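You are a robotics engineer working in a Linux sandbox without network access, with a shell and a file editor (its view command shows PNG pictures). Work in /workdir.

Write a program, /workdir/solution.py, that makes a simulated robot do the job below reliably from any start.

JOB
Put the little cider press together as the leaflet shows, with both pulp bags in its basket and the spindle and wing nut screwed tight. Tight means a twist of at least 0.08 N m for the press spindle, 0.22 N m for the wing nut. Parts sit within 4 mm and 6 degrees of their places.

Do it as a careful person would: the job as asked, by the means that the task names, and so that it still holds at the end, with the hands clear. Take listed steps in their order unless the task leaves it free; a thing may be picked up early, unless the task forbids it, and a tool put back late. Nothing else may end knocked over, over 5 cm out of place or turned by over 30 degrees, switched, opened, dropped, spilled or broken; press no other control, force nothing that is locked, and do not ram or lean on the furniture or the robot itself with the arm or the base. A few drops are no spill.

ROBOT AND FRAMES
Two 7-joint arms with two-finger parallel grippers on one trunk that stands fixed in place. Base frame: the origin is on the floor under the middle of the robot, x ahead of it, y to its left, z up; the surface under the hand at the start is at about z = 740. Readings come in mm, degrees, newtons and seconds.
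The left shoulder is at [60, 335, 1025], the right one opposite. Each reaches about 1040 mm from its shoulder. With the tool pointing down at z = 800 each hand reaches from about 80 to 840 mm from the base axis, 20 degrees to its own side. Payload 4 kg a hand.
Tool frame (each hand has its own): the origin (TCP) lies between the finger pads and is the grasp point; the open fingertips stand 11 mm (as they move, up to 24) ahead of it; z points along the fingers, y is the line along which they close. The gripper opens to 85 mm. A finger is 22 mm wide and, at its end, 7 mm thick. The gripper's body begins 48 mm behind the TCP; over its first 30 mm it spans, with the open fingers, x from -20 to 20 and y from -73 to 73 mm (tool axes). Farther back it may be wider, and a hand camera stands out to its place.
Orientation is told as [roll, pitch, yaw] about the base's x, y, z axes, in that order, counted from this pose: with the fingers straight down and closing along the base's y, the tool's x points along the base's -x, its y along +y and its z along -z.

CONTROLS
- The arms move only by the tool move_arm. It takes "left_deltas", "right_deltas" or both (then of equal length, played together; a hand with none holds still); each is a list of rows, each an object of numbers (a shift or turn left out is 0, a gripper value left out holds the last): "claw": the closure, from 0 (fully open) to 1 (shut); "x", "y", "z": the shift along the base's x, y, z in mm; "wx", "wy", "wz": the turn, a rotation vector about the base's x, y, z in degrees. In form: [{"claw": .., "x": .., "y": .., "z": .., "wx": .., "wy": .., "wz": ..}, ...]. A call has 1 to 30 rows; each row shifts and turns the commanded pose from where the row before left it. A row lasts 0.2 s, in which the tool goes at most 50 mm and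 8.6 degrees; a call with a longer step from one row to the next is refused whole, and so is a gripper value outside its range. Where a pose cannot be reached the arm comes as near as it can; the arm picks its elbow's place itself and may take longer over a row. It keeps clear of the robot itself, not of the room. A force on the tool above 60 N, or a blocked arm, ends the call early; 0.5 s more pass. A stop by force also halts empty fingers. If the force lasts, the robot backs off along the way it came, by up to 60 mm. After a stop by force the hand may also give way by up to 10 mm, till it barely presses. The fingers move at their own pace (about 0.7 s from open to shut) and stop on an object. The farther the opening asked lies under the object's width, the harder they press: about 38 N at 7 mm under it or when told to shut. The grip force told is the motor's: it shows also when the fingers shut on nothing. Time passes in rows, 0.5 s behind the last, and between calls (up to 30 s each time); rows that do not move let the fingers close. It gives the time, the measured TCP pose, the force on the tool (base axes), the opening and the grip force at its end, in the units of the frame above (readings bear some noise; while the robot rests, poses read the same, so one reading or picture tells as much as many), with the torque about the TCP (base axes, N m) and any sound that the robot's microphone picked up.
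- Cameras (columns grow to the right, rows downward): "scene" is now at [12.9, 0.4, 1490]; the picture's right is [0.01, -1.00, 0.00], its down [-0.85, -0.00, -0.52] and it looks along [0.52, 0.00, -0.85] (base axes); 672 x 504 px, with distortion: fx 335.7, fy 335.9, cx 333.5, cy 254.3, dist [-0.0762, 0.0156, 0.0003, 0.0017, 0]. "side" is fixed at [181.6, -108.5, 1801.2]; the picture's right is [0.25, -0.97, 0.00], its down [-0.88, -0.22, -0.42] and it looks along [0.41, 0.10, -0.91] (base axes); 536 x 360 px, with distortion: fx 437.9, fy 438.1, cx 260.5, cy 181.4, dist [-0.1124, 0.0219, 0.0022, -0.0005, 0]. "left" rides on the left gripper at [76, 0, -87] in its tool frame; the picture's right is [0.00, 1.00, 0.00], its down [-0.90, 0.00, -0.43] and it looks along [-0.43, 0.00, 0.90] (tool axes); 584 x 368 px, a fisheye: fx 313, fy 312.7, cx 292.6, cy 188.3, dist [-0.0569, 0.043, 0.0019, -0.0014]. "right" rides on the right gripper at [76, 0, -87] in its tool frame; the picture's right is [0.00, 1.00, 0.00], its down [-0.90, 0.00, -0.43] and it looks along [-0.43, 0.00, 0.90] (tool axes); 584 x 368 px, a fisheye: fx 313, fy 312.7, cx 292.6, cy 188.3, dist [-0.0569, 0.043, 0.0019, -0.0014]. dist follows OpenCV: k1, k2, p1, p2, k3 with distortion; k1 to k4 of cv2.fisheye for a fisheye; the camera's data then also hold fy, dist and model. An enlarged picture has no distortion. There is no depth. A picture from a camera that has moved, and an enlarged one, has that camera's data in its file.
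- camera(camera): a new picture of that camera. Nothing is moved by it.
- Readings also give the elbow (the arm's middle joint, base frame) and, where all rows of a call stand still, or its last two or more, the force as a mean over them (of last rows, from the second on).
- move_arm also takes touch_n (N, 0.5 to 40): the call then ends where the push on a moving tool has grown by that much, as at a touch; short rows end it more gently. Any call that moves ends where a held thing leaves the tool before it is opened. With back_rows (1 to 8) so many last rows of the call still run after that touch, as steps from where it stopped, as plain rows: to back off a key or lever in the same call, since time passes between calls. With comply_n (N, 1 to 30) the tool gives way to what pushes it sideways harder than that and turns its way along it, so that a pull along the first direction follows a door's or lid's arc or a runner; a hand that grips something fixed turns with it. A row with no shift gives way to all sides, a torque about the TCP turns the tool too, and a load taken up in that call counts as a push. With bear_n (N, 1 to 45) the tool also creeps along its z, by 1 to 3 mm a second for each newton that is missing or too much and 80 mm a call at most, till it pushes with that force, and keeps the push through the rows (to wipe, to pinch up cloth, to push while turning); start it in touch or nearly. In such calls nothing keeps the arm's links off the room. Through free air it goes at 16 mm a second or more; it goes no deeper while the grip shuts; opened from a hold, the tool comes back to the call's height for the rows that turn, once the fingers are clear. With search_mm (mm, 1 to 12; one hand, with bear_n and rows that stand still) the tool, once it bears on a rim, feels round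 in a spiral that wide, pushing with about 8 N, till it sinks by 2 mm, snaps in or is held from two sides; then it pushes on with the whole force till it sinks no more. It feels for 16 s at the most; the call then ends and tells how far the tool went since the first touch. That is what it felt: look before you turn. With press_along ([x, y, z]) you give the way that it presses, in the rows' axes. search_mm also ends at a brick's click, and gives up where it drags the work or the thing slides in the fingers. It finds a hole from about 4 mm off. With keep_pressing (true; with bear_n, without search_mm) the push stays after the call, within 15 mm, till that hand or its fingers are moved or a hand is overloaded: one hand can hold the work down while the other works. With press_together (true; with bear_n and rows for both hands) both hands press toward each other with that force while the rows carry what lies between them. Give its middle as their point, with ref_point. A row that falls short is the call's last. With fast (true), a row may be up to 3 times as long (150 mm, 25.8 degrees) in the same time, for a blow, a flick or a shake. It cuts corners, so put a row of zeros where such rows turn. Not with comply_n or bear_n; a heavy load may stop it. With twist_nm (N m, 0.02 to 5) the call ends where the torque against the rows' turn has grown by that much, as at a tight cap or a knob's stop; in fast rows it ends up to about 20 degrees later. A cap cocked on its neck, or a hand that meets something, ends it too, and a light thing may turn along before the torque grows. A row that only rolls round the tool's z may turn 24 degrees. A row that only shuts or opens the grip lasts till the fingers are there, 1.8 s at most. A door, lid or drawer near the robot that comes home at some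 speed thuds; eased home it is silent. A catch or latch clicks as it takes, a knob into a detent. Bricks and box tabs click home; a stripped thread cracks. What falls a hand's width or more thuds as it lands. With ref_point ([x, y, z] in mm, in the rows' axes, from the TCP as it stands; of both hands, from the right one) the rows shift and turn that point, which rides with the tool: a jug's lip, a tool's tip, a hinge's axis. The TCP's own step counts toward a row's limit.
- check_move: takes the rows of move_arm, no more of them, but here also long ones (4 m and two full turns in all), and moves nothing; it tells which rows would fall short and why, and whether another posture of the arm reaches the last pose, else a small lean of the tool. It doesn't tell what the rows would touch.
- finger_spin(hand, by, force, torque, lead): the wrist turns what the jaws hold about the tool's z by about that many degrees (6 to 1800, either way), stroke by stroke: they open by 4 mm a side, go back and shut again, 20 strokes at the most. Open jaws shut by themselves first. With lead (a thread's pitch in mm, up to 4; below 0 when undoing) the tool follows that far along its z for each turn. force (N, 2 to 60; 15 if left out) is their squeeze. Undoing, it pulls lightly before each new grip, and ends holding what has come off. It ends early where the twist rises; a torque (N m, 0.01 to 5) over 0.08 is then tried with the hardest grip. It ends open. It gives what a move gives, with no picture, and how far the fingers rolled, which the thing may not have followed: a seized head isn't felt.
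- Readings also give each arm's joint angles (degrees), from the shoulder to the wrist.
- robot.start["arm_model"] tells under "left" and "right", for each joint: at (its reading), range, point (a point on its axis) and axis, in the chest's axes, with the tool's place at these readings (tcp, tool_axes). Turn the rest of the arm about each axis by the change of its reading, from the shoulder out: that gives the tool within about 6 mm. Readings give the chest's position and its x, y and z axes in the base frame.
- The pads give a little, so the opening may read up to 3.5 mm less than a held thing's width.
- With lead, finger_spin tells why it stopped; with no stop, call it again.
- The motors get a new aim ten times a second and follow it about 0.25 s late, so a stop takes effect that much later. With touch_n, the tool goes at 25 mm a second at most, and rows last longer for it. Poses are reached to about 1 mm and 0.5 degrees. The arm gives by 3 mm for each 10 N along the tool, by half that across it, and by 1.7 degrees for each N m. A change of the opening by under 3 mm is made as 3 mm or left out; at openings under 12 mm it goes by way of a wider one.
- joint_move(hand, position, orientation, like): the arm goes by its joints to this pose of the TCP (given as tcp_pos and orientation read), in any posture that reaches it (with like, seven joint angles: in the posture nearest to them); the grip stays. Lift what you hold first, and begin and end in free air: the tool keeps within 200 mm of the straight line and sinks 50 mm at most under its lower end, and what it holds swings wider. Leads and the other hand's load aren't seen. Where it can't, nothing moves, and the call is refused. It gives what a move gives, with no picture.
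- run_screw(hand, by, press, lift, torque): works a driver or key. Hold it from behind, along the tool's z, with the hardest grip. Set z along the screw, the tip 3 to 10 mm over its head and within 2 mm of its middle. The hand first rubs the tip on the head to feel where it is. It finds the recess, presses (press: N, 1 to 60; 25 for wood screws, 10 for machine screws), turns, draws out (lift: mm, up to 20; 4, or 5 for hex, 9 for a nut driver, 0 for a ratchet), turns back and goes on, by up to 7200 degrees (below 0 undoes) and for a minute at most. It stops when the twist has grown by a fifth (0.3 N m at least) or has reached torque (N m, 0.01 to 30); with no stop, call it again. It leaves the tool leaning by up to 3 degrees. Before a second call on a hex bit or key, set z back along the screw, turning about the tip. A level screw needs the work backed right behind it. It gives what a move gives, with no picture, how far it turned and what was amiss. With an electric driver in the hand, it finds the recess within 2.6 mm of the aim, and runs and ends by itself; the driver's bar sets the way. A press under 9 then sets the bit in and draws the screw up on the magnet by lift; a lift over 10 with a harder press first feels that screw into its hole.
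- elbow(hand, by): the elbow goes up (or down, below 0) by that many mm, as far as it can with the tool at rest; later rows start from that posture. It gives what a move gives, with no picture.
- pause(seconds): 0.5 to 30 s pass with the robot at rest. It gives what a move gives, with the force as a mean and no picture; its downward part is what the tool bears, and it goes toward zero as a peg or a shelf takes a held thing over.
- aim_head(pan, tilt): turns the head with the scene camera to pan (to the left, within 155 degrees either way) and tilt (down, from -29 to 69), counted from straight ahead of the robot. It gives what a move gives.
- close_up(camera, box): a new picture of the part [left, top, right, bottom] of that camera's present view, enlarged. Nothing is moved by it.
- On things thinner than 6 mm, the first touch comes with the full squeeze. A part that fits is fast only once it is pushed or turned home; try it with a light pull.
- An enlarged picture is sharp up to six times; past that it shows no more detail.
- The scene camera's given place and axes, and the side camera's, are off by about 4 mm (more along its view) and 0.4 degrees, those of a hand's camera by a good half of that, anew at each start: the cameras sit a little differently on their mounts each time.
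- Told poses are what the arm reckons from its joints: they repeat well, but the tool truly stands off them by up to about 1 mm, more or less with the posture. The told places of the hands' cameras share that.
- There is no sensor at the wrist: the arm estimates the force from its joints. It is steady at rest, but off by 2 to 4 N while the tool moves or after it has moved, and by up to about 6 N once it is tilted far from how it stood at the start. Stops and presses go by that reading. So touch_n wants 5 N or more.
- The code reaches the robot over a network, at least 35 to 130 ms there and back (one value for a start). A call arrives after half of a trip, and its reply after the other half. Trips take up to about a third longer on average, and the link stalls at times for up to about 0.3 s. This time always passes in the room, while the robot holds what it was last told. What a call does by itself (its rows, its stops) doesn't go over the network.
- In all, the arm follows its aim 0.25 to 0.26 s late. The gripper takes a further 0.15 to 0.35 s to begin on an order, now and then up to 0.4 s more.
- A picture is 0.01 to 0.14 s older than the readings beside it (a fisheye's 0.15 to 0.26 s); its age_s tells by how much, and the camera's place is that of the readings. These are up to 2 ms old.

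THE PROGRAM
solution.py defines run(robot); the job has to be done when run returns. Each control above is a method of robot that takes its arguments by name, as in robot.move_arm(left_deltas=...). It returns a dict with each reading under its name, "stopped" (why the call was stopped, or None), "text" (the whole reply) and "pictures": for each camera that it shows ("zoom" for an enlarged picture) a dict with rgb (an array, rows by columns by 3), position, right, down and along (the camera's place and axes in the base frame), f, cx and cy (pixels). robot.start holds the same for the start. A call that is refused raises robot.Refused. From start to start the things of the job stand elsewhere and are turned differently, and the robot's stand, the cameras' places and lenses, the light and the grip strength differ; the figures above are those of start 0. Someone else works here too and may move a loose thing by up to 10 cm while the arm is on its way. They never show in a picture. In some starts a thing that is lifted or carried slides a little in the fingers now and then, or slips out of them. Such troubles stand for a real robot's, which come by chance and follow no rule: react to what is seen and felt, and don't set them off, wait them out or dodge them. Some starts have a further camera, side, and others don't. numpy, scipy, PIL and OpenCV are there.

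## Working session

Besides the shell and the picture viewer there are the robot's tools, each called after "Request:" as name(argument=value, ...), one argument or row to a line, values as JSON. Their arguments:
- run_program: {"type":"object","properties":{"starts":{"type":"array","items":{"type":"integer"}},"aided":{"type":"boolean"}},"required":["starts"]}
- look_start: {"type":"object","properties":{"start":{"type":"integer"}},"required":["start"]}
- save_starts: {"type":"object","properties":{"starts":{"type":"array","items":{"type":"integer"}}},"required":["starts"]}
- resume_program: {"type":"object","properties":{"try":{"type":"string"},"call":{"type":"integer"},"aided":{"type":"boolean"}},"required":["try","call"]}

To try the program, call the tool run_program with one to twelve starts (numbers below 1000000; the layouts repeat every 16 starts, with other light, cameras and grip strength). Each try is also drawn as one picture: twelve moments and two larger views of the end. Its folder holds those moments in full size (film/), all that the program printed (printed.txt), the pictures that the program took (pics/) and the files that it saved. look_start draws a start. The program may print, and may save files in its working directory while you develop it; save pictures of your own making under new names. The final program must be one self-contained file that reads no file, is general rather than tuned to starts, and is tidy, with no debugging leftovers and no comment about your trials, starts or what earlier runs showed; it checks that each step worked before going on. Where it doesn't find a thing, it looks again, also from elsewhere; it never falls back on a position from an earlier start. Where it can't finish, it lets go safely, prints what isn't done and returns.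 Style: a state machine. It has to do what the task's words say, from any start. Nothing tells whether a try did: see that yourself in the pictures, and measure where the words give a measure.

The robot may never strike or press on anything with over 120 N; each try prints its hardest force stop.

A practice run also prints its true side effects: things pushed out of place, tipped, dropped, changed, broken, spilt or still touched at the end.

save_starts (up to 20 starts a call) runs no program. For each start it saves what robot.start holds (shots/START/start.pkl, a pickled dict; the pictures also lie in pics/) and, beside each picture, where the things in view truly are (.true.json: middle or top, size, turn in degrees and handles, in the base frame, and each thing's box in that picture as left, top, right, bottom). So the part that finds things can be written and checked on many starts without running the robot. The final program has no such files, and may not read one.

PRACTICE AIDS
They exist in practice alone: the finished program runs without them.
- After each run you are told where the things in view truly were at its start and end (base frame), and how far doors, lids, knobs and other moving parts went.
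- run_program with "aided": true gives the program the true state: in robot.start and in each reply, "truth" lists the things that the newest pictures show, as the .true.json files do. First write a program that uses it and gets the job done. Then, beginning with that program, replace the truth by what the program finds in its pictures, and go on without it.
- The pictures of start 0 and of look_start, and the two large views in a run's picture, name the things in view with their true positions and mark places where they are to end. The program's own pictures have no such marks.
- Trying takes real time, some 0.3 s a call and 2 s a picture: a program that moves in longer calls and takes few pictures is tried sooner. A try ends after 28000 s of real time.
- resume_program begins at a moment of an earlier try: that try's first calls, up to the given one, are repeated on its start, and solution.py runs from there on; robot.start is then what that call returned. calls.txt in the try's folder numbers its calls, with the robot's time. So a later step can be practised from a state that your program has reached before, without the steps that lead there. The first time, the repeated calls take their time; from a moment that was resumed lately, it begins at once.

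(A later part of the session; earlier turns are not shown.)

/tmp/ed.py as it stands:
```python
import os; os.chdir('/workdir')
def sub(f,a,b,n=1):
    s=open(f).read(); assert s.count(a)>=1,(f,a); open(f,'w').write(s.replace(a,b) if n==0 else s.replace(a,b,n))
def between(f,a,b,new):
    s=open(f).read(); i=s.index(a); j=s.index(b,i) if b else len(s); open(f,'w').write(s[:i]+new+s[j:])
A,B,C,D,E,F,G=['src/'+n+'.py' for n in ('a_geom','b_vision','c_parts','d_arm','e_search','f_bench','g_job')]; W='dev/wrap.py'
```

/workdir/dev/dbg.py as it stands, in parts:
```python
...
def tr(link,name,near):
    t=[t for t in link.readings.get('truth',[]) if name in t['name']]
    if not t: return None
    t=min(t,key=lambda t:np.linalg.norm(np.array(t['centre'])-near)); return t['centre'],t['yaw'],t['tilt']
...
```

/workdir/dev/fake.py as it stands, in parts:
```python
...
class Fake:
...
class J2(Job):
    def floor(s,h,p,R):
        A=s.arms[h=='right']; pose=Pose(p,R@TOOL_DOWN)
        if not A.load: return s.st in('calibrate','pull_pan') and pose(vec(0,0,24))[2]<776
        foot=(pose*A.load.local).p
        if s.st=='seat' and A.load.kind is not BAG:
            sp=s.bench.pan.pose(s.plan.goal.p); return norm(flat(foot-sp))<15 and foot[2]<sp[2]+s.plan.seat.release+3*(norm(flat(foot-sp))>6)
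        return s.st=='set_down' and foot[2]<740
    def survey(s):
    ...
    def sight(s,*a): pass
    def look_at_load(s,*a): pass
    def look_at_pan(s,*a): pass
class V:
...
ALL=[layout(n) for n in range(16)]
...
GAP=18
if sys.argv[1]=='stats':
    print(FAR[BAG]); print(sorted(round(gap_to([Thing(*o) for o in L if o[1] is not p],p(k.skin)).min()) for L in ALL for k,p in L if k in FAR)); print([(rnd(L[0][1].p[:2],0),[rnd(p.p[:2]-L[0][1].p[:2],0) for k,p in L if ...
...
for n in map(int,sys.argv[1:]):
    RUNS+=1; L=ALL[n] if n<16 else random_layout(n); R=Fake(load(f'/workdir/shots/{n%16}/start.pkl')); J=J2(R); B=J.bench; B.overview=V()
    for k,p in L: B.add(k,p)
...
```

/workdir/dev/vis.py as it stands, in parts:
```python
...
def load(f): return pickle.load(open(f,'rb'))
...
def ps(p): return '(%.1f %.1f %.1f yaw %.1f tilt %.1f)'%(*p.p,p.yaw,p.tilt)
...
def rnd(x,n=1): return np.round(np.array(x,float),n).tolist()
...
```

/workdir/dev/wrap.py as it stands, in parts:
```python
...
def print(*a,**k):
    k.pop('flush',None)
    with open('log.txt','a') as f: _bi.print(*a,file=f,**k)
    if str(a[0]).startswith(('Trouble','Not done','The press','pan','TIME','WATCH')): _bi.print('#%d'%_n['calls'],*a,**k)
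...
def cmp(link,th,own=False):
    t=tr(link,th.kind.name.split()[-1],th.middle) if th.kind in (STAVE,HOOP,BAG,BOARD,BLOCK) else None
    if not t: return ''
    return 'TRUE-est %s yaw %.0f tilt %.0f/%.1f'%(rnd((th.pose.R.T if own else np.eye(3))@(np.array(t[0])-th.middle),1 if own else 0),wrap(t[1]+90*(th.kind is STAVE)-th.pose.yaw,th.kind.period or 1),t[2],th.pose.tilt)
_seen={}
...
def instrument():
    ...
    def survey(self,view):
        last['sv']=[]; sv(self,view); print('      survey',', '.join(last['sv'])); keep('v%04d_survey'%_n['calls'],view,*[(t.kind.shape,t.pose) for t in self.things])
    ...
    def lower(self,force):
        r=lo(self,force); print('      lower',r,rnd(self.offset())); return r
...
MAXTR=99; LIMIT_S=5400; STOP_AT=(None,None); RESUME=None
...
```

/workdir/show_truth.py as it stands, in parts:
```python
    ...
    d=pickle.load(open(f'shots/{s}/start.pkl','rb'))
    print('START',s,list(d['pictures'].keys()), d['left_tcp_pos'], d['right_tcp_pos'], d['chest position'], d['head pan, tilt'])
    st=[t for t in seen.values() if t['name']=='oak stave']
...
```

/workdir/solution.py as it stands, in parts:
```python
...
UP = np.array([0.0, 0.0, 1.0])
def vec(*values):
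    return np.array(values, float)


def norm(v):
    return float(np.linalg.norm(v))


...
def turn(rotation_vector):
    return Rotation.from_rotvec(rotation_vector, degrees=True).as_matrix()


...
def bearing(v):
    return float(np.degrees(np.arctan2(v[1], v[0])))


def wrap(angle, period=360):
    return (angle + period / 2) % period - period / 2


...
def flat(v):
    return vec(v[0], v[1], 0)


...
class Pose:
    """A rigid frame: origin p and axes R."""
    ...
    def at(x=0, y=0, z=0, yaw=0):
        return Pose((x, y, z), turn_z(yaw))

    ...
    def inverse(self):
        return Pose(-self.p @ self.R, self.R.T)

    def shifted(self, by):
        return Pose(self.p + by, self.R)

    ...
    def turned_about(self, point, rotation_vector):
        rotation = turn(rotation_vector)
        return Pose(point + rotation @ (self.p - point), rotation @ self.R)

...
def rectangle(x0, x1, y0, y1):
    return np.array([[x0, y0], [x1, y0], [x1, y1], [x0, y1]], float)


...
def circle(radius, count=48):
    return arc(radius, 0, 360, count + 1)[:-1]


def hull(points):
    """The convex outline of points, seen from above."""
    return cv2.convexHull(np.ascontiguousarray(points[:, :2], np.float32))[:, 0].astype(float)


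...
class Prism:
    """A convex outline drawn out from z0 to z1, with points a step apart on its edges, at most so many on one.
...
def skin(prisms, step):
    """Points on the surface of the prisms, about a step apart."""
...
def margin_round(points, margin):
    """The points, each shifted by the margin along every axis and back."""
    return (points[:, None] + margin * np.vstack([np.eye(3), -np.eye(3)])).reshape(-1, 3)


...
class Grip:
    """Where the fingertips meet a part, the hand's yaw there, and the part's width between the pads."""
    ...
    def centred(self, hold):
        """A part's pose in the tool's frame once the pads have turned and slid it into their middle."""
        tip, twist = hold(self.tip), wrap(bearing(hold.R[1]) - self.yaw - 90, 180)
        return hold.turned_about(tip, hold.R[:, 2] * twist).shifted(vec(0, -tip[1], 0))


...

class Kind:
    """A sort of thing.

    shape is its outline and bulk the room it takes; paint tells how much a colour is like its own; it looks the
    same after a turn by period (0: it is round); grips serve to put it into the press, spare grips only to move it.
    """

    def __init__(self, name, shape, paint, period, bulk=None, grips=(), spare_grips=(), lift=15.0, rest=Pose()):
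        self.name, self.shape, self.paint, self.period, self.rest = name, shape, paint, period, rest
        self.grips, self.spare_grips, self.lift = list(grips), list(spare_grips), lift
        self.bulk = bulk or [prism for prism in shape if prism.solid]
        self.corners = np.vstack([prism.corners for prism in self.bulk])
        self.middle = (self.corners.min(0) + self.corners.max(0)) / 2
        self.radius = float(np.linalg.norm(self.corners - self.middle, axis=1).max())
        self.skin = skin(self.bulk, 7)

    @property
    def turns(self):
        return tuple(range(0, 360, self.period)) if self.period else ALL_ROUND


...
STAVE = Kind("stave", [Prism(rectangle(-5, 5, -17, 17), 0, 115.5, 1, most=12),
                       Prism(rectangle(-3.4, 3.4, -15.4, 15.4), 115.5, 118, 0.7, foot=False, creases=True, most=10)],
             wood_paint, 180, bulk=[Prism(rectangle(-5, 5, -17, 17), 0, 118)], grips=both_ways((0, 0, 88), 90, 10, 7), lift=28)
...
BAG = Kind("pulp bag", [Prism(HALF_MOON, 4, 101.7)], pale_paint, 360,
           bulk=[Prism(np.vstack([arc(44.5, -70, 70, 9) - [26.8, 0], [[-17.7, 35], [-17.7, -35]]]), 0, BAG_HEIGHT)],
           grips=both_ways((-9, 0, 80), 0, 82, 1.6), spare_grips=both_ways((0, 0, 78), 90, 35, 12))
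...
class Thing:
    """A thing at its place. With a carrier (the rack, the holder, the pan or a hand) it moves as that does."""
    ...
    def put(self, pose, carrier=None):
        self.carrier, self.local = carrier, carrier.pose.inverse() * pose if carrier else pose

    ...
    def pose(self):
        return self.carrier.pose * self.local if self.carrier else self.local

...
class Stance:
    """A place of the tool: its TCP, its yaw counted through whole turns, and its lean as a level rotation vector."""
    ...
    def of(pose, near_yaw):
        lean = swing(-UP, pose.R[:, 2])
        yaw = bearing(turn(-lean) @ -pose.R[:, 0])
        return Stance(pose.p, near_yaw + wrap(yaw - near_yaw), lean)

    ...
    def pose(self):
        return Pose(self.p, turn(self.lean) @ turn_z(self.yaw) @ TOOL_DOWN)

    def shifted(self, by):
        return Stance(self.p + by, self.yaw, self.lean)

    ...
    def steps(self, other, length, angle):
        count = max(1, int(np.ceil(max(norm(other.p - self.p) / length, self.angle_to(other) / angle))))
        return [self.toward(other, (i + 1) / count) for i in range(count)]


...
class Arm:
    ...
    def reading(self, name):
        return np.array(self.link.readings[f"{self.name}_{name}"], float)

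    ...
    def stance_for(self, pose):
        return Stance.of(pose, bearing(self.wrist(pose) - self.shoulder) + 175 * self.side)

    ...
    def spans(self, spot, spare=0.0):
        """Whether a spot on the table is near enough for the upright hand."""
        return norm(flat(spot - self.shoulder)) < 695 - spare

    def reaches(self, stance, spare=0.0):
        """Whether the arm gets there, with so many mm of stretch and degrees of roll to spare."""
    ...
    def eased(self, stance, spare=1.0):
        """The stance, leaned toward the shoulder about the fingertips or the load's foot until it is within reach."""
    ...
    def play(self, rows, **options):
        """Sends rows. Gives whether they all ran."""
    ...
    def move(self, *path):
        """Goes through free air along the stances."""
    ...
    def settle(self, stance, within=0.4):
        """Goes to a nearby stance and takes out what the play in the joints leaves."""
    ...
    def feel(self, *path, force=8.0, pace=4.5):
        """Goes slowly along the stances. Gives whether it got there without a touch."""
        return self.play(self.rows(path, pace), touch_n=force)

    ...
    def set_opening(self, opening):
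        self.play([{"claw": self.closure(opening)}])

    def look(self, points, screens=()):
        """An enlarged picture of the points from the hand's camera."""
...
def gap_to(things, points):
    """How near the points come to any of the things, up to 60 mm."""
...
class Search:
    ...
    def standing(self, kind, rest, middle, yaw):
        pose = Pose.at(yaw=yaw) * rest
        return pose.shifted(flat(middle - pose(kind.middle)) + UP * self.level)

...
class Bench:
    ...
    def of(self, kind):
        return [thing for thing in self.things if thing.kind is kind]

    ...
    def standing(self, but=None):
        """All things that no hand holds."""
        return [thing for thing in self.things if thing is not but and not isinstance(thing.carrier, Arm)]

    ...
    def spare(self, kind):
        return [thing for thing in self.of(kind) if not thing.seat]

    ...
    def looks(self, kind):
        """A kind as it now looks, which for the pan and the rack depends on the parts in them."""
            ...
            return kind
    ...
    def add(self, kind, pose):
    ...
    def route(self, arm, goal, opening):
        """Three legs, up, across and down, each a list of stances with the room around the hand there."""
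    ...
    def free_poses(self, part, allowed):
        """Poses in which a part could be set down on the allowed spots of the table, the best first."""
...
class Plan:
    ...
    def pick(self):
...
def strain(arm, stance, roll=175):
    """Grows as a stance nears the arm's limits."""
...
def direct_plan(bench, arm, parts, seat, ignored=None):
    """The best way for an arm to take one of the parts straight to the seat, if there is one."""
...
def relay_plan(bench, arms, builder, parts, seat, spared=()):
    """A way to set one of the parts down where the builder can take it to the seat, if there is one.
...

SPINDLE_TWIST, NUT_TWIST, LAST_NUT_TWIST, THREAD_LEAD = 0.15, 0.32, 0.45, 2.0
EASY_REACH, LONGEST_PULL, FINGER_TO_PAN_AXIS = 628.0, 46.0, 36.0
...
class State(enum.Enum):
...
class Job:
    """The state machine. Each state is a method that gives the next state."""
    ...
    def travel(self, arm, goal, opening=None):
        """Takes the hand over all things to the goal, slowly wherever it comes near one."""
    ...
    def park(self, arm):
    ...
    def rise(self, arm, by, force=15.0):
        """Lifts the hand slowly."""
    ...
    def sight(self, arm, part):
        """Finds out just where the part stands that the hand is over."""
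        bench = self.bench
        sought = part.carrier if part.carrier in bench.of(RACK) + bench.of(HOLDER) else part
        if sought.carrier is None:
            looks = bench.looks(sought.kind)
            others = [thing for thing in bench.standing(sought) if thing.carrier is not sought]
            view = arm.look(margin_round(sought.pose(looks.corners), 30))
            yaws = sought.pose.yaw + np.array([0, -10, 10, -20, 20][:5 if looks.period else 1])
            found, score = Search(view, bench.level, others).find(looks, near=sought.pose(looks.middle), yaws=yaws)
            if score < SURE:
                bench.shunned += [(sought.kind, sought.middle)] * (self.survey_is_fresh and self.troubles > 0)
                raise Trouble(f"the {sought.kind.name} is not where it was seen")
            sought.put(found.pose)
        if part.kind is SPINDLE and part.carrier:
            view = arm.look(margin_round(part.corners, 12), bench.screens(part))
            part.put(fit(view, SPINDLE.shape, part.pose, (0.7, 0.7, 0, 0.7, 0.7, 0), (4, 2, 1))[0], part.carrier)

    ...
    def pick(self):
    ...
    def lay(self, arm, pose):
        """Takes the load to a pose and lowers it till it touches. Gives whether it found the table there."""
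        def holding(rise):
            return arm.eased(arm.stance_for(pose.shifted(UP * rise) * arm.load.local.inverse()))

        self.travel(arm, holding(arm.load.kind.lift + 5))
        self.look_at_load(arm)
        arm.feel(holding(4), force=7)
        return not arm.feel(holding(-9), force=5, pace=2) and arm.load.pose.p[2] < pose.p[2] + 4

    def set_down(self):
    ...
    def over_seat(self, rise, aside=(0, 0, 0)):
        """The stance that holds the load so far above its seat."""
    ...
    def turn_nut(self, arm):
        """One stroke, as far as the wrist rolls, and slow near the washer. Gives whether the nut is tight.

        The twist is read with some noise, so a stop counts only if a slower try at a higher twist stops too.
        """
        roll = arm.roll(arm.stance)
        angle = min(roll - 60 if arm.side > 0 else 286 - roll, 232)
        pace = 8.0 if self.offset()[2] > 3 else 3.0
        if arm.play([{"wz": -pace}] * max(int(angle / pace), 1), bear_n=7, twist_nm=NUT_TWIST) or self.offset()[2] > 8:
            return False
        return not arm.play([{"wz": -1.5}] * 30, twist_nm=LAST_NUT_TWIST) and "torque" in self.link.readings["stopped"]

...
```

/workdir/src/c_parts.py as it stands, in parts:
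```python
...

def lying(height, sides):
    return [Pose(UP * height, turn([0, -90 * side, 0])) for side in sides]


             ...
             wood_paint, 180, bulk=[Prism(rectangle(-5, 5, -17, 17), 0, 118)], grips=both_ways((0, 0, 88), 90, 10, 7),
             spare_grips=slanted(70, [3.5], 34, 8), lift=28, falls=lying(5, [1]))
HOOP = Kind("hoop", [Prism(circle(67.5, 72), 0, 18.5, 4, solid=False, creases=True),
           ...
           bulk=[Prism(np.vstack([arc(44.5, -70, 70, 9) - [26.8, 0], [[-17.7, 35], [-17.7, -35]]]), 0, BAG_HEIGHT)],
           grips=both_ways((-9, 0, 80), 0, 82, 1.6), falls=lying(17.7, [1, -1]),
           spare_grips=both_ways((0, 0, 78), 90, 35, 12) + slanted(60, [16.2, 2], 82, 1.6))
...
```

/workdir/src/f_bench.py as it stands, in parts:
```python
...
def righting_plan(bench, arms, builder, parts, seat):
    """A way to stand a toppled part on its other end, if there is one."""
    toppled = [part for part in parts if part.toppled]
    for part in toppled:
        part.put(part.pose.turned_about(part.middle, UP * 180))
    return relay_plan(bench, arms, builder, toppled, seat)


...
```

View /tmp/a.png

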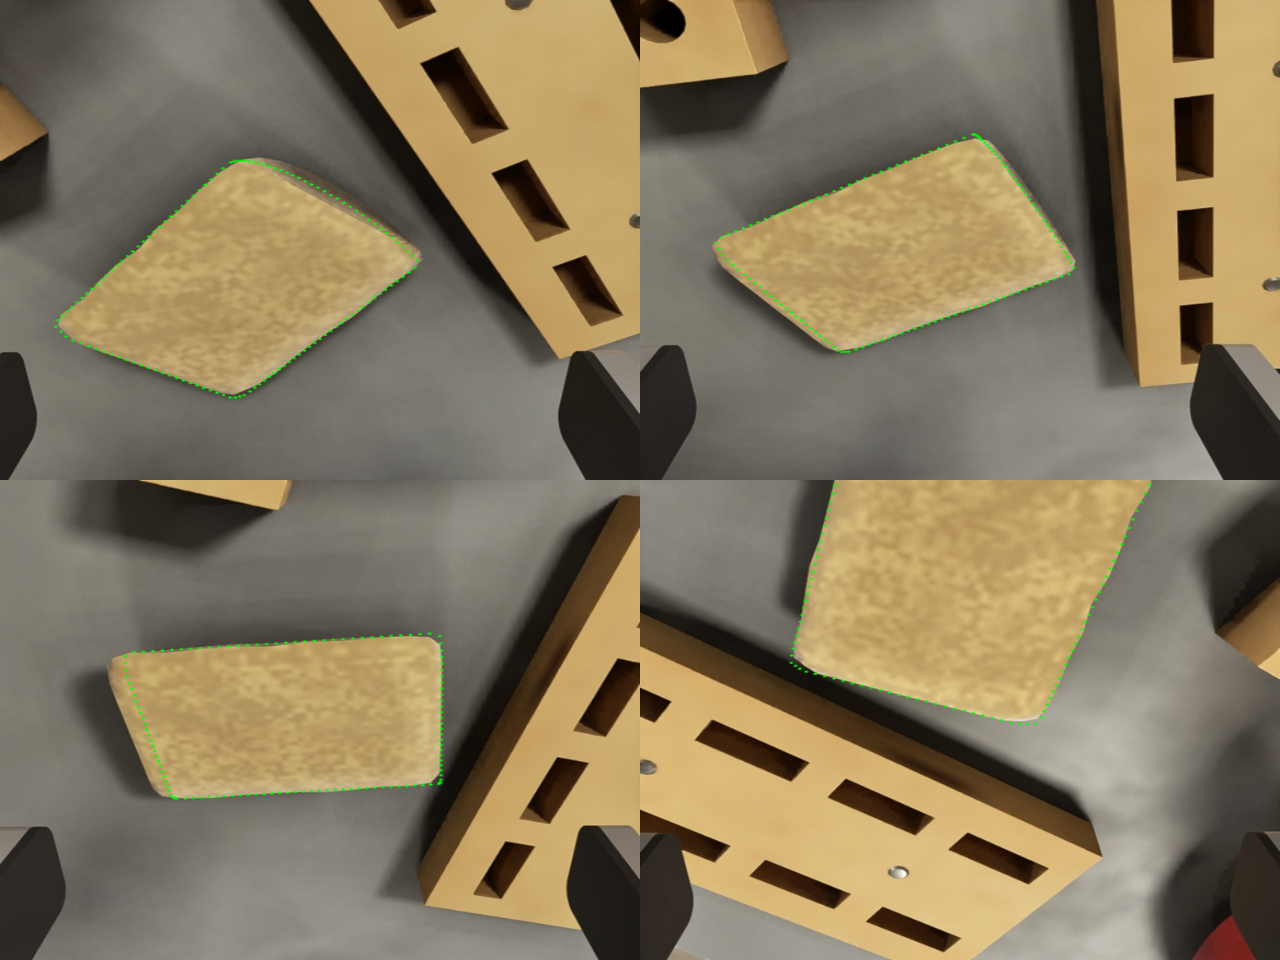

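```bash
cd /workdir; cat > /tmp/p2.py <<'EOF'
exec(open('/tmp/ed.py').read())
between(C,'def lying(','class Kind:','''def lying(height, rolls):
    """Poses in which a part lies along x, rolled about its length; at a roll of 180 its front is up."""
    return [Pose(UP * height, turn([roll, 0, 0]) @ turn([0, 90, 0])) for roll in rolls]


''')
sub(C,'lying(5, [1])','lying(5, [180])'); sub(C,'lying(17.7, [1, -1])','lying(17.8, [180, 10, -10])')
sub(F,'part.put(part.pose.turned_about(part.middle, UP * 180))','part.put(part.pose.turned_about(part.middle, part.pose.R[:, 0] * 180))')
sub(G,'''            yaws = sought.pose.yaw + np.array([0, -10, 10, -20, 20][:5 if looks.period else 1])
            rests = looks.falls if sought.toppled else None
''','''            yaw, rests = (bearing(sought.pose.R[:, 2]), looks.falls) if sought.toppled else (sought.pose.yaw, None)
            yaws = yaw + np.array([0, -10, 10, -20, 20][:5 if looks.period else 1])
''')
sub(G,'arm.load.pose.p[2] < pose.p[2] + 4','arm.load.pose.p[2] < pose.p[2] + 4.5')
sub(G,'''        return not arm.play([{"wz": -1.5}] * 30, twist_nm=LAST_NUT_TWIST) and "torque" in self.link.readings["stopped"]''',
'''        if arm.play([{"wz": -1.5}] * 30, twist_nm=LAST_NUT_TWIST):
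            return arm.reading("wrist_torque")[2] > NUT_TWIST
        return "torque" in self.link.readings["stopped"]''')
sub(G,'''so a stop counts only if a slower try at a higher twist stops too.''','''so a stop counts only if a slower try meets that twist too.''')
sub(G,'0.15, 0.32, 0.45, 2.0','0.15, 0.32, 0.42, 2.0')
EOF
python3 /tmp/p2.py; cat > dev/e15.py <<'EOF'

def truth_bag(link,near):
    c,yaw,tilt=tr(link,'bag',near); return np.array(c,float),yaw,tilt
def drops(job):
    B=job.bench; L=job.link
    B.steps=B.steps[2:]+B.steps[:2]
    global STOP_AT; STOP_AT=('CHECK',lambda j:j.plan.part.kind is BAG)
    job.run(State.CHOOSE)
    plan=job.plan; arm=plan.arm; bag=plan.part; g0=plan.grip; side=plan.goal
    VAR=[('A',0,80),('B',-2.0,80),('C',-2.0,90),('D',0,90),('E',-3.0,80)]
    place=B.pan.pose*side; t0=L.readings['t']
    for k in range(60):
        arm.look(margin_round(place(BAG.corners),15))
        c,yaw,tilt=truth_bag(L,place(BAG.middle))
        if k: print('DROP',name,rnd(place.R.T@(c-place(BAG.middle))),'yaw %.0f tilt %.0f'%(wrap(yaw-place.yaw),tilt))
        if tilt>3 or L.readings['t']-t0>430: break
        name,dx,z=VAR[k%5]
        grip=Grip((-9,0,z),g0.yaw,82,1.6); pose=Pose.at(c[0],c[1],place.p[2],yaw)
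        for dy in (0,1.2,-1.2):
            st=arm.stance_for(pose*Pose.at(y=dy)*grip.tool); top=st.shifted(UP*(110-z))
            arm.move(top); arm.settle(top,.4)
            if arm.feel(st): break
        else: break
        arm.set_opening(0)
        arm.load,arm.grip,arm.hold=bag,grip,arm.pose.inverse()*grip.centred(pose,arm.pose); bag.put(arm.pose*arm.hold,arm)
        rel=122.5-z
        arm.move(arm.goal.shifted(UP*rel)); plan.goal=side*Pose.at(dx)
        arm.settle(job.over_seat(rel),.3)
        arm.load=None; arm.set_opening(85.2); bag.put(place,B.pan)
        arm.move(arm.goal.shifted(UP*12))
def knock(job,bag,way):
    B=job.bench; arm=min(job.arms,key=lambda a:norm(bag.middle-a.shoulder))
    d=bag.pose.R[:,0]*way; a=bag.pose(vec(0,0,92+24))-d*40
    st=arm.eased(min((arm.stance_for(Stance(a,bag.pose.yaw+h).pose) for h in (0,180)),key=lambda s:strain(arm,s)))
    job.travel(arm,st,0); arm.feel(arm.eased(st.shifted(d*55)),force=25); job.rise(arm,50)
def righting(job,way):
    B=job.bench; global STOP_AT
    def room(b): return gap_to(B.standing(b),(b.pose*Pose.at(way*75,0,0))(skin([Prism(rectangle(-55,55,-55,55),5,30)],15))).min()
    bag=max(B.of(BAG),key=room); print('knock',ps(bag.pose),room(bag)); knock(job,bag,way); B.upset|={BAG,STAVE}
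    # a stave is dropped with a tilt
    arm=job.builder; stave=B.spare(STAVE)[0]; job.survey()
    job.plan=direct_plan(B,arm,B.spare(STAVE),B.steps[0][0]); stave=job.plan.part
    if job.pick() is State.CHOOSE: job.plan=direct_plan(B,arm,B.spare(STAVE),B.steps[0][0]); stave=job.plan.part; job.pick()
    big=Thing(Kind('big',[Prism(circle(62,12),0,10)],None,0),stave.pose); B.things.remove(stave)
    spots=B.free_poses(big,lambda s:arm.spans(s,30)) or B.free_poses(Thing(BAG,stave.pose),lambda s:arm.spans(s,30)); B.things.append(stave)
    for sp in spots:
        goal=sp*Pose((-45,0,8),turn([0,22,0])); st=arm.stance_for(goal*arm.load.local.inverse())
        if arm.reaches(st,20) and B.route(arm,st,arm.opening): break
    job.travel(arm,st); arm.load=None; B.things.remove(stave); arm.set_opening(60); arm.move(arm.eased(arm.goal.shifted(UP*60)))
    job.survey()
    print('toppled',[(t.kind.name,ps(t.pose),cmp(job.link,t)) for t in B.things if t.toppled])
    for kind,step in ((BAG,3),(STAVE,0)):
        def choose(self):
            parts=[t for t in B.spare(kind) if t.toppled]; seat=B.steps[step][0]
            if not parts: return State.END
            self.plan=relay_plan(B,self.arms,self.builder,parts,seat) or righting_plan(B,self.arms,self.builder,parts,seat)
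            if not self.plan: print('Trouble: no plan'); return State.END
            print('plan',self.plan.arm.name,self.plan.grip,ps(self.plan.goal)); return State.PICK
        Job.choose=choose; job.plan=None
        job.run(State.CHOOSE); job.survey()
        print('pan: after',[(t.kind.name,ps(t.pose),cmp(job.link,t)) for t in B.spare(kind) if not t.carrier])
def run(robot):
    instrument(); job=Job(robot); B=job.bench; L=job.link
    global MAXTR; MAXTR=3
    n=int(__import__('os').getcwd().split('start')[-1]) if 'start' in __import__('os').getcwd() else int(L.readings['left_tcp_pos'][0]*10)
    st=State.SURVEY
    for _ in range(12):
        if st is State.CHOOSE: break
        try: st=getattr(job,st.name.lower())()
        except Trouble as e: print('Trouble',e); st=State.RECOVER
    print('pan mode',n,n%2)
    if n%2: drops(job)
    else: righting(job,1 if n%4 else -1)
    raise RuntimeError('experiment over')
EOF
cat src/[a-z]_*.py dev/dbg.py dev/wrap.py dev/e15.py > solution.py; python3 -c "import solution"; cat > /tmp/t3.py <<'EOF'
exec(open('/workdir/dev/vis.py').read())
for n in range(16): s=load(f'/workdir/shots/{n}/start.pkl'); print(n,s['left_tcp_pos'],int(s['left_tcp_pos'][0]*10)%4)
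EOF
python3 /tmp/t3.py; cat > /tmp/t4.py <<'EOF'
import sys; sys.argv=['x']
src=open('/workdir/dev/fake.py').read().split("if sys.argv[1]=='stats'")[0]; exec(src)
import time
for n in range(0,16,2):
  for kind in (BAG,STAVE):
    g=np.random.default_rng(n); L=ALL[n]; R=Fake(load(f'/workdir/shots/{n%16}/start.pkl')); J=J2(R); B=J.bench; B.overview=V()
    for k,p in L: B.add(k,p)
    c=L[0][1].p; o=hull(np.vstack([t.corners for t in B.things])); B.area=hull(np.vstack([o,o*[0,1]+[c[0]-120,0]]))
    J.builder,J.helper=J.arms; part=B.of(kind)[n//2%2]; home=part.middle
    for _ in range(500):
        rest=kind.falls[g.integers(len(kind.falls))]; p=Pose.at(yaw=g.uniform(0,360))*rest; p=p.shifted(flat(home+g.uniform(-1,1,3)*(70 if kind is BAG else 150)-p(kind.middle))+UP*740)
        if gap_to(B.standing(part),p(kind.skin)).min()>8: break
    part.put(p); seat=B.steps[3 if kind is BAG else 0][0]; t=time.time()
    for a in J.arms: J.park(a)
    P=relay_plan(B,J.arms,J.builder,[part],seat) or righting_plan(B,J.arms,J.builder,[part],seat)
    msg=''
    if P:
        J.plan=P
        try: J.st='pick'; J.pick(); J.st='set_down'; J.set_down(); msg='ok'
        except Trouble as e: msg=str(e)
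    builtins.print(n,kind.name,rnd(p(kind.middle),0),P and (P.arm.name,P.grip.pitch,ps(P.goal)),msg,'%.0fs'%(time.time()-t),flush=True)
EOF
timeout 280 python3 /tmp/t4.py
```

```text
0 [518.1, 164.1, 1039.0] 1
1 [469.6, 274.2, 1061.5] 0
2 [414.9, 198.2, 1109.2] 1
3 [415.3, 195.3, 1099.3] 1
4 [462.8, 410.6, 1036.3] 0
5 [455.8, 295.9, 1084.1] 2
6 [455.1, 297.7, 1068.7] 3
7 [415.9, 195.2, 1098.3] 3
8 [471.5, 270.1, 1064.3] 3
9 [496.1, 222.3, 1048.3] 1
10 [452.0, 301.2, 1067.7] 0
11 [483.4, 460.9, 1066.2] 2
12 [469.7, 414.8, 1041.6] 1
13 [483.9, 247.8, 1017.9] 3
14 [501.6, 208.8, 1013.8] 0
15 [456.6, 358.3, 1089.7] 2Traceback (most recent call last):
  File "/tmp/t4.py", line 19, in <module>
    try: J.st='pick'; J.pick(); J.st='set_down'; J.set_down(); msg='ok'
                                                 ~~~~~~~~~~^^
  File "/workdir/src/g_job.py", line 361, in set_down
    if not self.lay(arm, goal):
           ~~~~~~~~^^^^^^^^^^^
  File "/workdir/src/g_job.py", line 355, in lay
    self.look_at_load(arm, pushed=bool(arm.grip.pitch))
    ~~~~~~~~~~~~~~~~~^^^^^^^^^^^^^^^^^^^^^^^^^^^^^^^^^^
TypeError: J2.look_at_load() got an unexpected keyword argument 'pushed'
```

```bash
cd /workdir; sed -i 's/def look_at_load(s,\*a): pass/def look_at_load(s,*a,**k): pass/' dev/fake.py; timeout 280 python3 /tmp/t4.py
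```

```text
0 pulp bag [750.0, -174.0, 758.0] ('left', -50, '(440.0 80.0 740.0 yaw 0.0 tilt 0.0)') ok 1s
0 stave [452.0, 47.0, 745.0] None  0s
2 pulp bag [748.0, -482.0, 758.0] ('right', -50, '(560.0 -20.0 740.0 yaw 90.0 tilt 0.0)') ok 0s
2 stave [510.0, 138.0, 745.0] ('left', 60, '(500.0 120.0 740.0 yaw -120.0 tilt 0.0)') ok 1s
4 pulp bag [578.0, -126.0, 758.0] ('left', -50, '(580.0 -100.0 740.0 yaw -120.0 tilt 0.0)') ok 1s
4 stave [550.0, 188.0, 745.0] None  0s
6 pulp bag [448.0, -279.0, 758.0] ('left', -50, '(460.0 100.0 740.0 yaw 30.0 tilt 0.0)') ok 1s
6 stave [399.0, 317.0, 745.0] ('left', 50, '(460.0 240.0 740.0 yaw -90.0 tilt 0.0)') ok 1s
8 pulp bag [487.0, -62.0, 758.0] ('left', 50, '(460.0 -80.0 740.0 yaw -120.0 tilt 0.0)') ok 1s
8 stave [469.0, 164.0, 745.0] ('right', 50, '(440.0 140.0 740.0 yaw 180.0 tilt 0.0)') ok 0s
10 pulp bag [381.0, -161.0, 758.0] ('left', -50, '(660.0 200.0 740.0 yaw 60.0 tilt 0.0)') ok 1s
10 stave [579.0, 256.0, 745.0] None  0s
12 pulp bag [613.0, 4.0, 758.0] ('left', -50, '(620.0 20.0 740.0 yaw 60.0 tilt 0.0)') ok 1s
12 stave [381.0, 275.0, 745.0] ('left', 60, '(540.0 60.0 740.0 yaw -120.0 tilt 0.0)') ok 1s
14 pulp bag [773.0, -269.0, 758.0] ('right', -50, '(500.0 -60.0 740.0 yaw -60.0 tilt 0.0)') ok 0s
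14 stave [687.0, 300.0, 745.0] None  0s
```

```bash
cd /workdir; python3 - <<'EOF'
s=open('dev/e15.py').read()
i=s.index("    n=int(__import__"); j=s.index("\n",i)
open('dev/e15.py','w').write(s[:i]+"    n=int(round(L.readings['left_tcp_pos'][0]*10))"+s[j:])
EOF
cat src/[a-z]_*.py dev/dbg.py dev/wrap.py dev/e15.py > solution.py; python3 -c "import solution"; cp -r src /tmp/src_bak7
```

```text
(no output)
```

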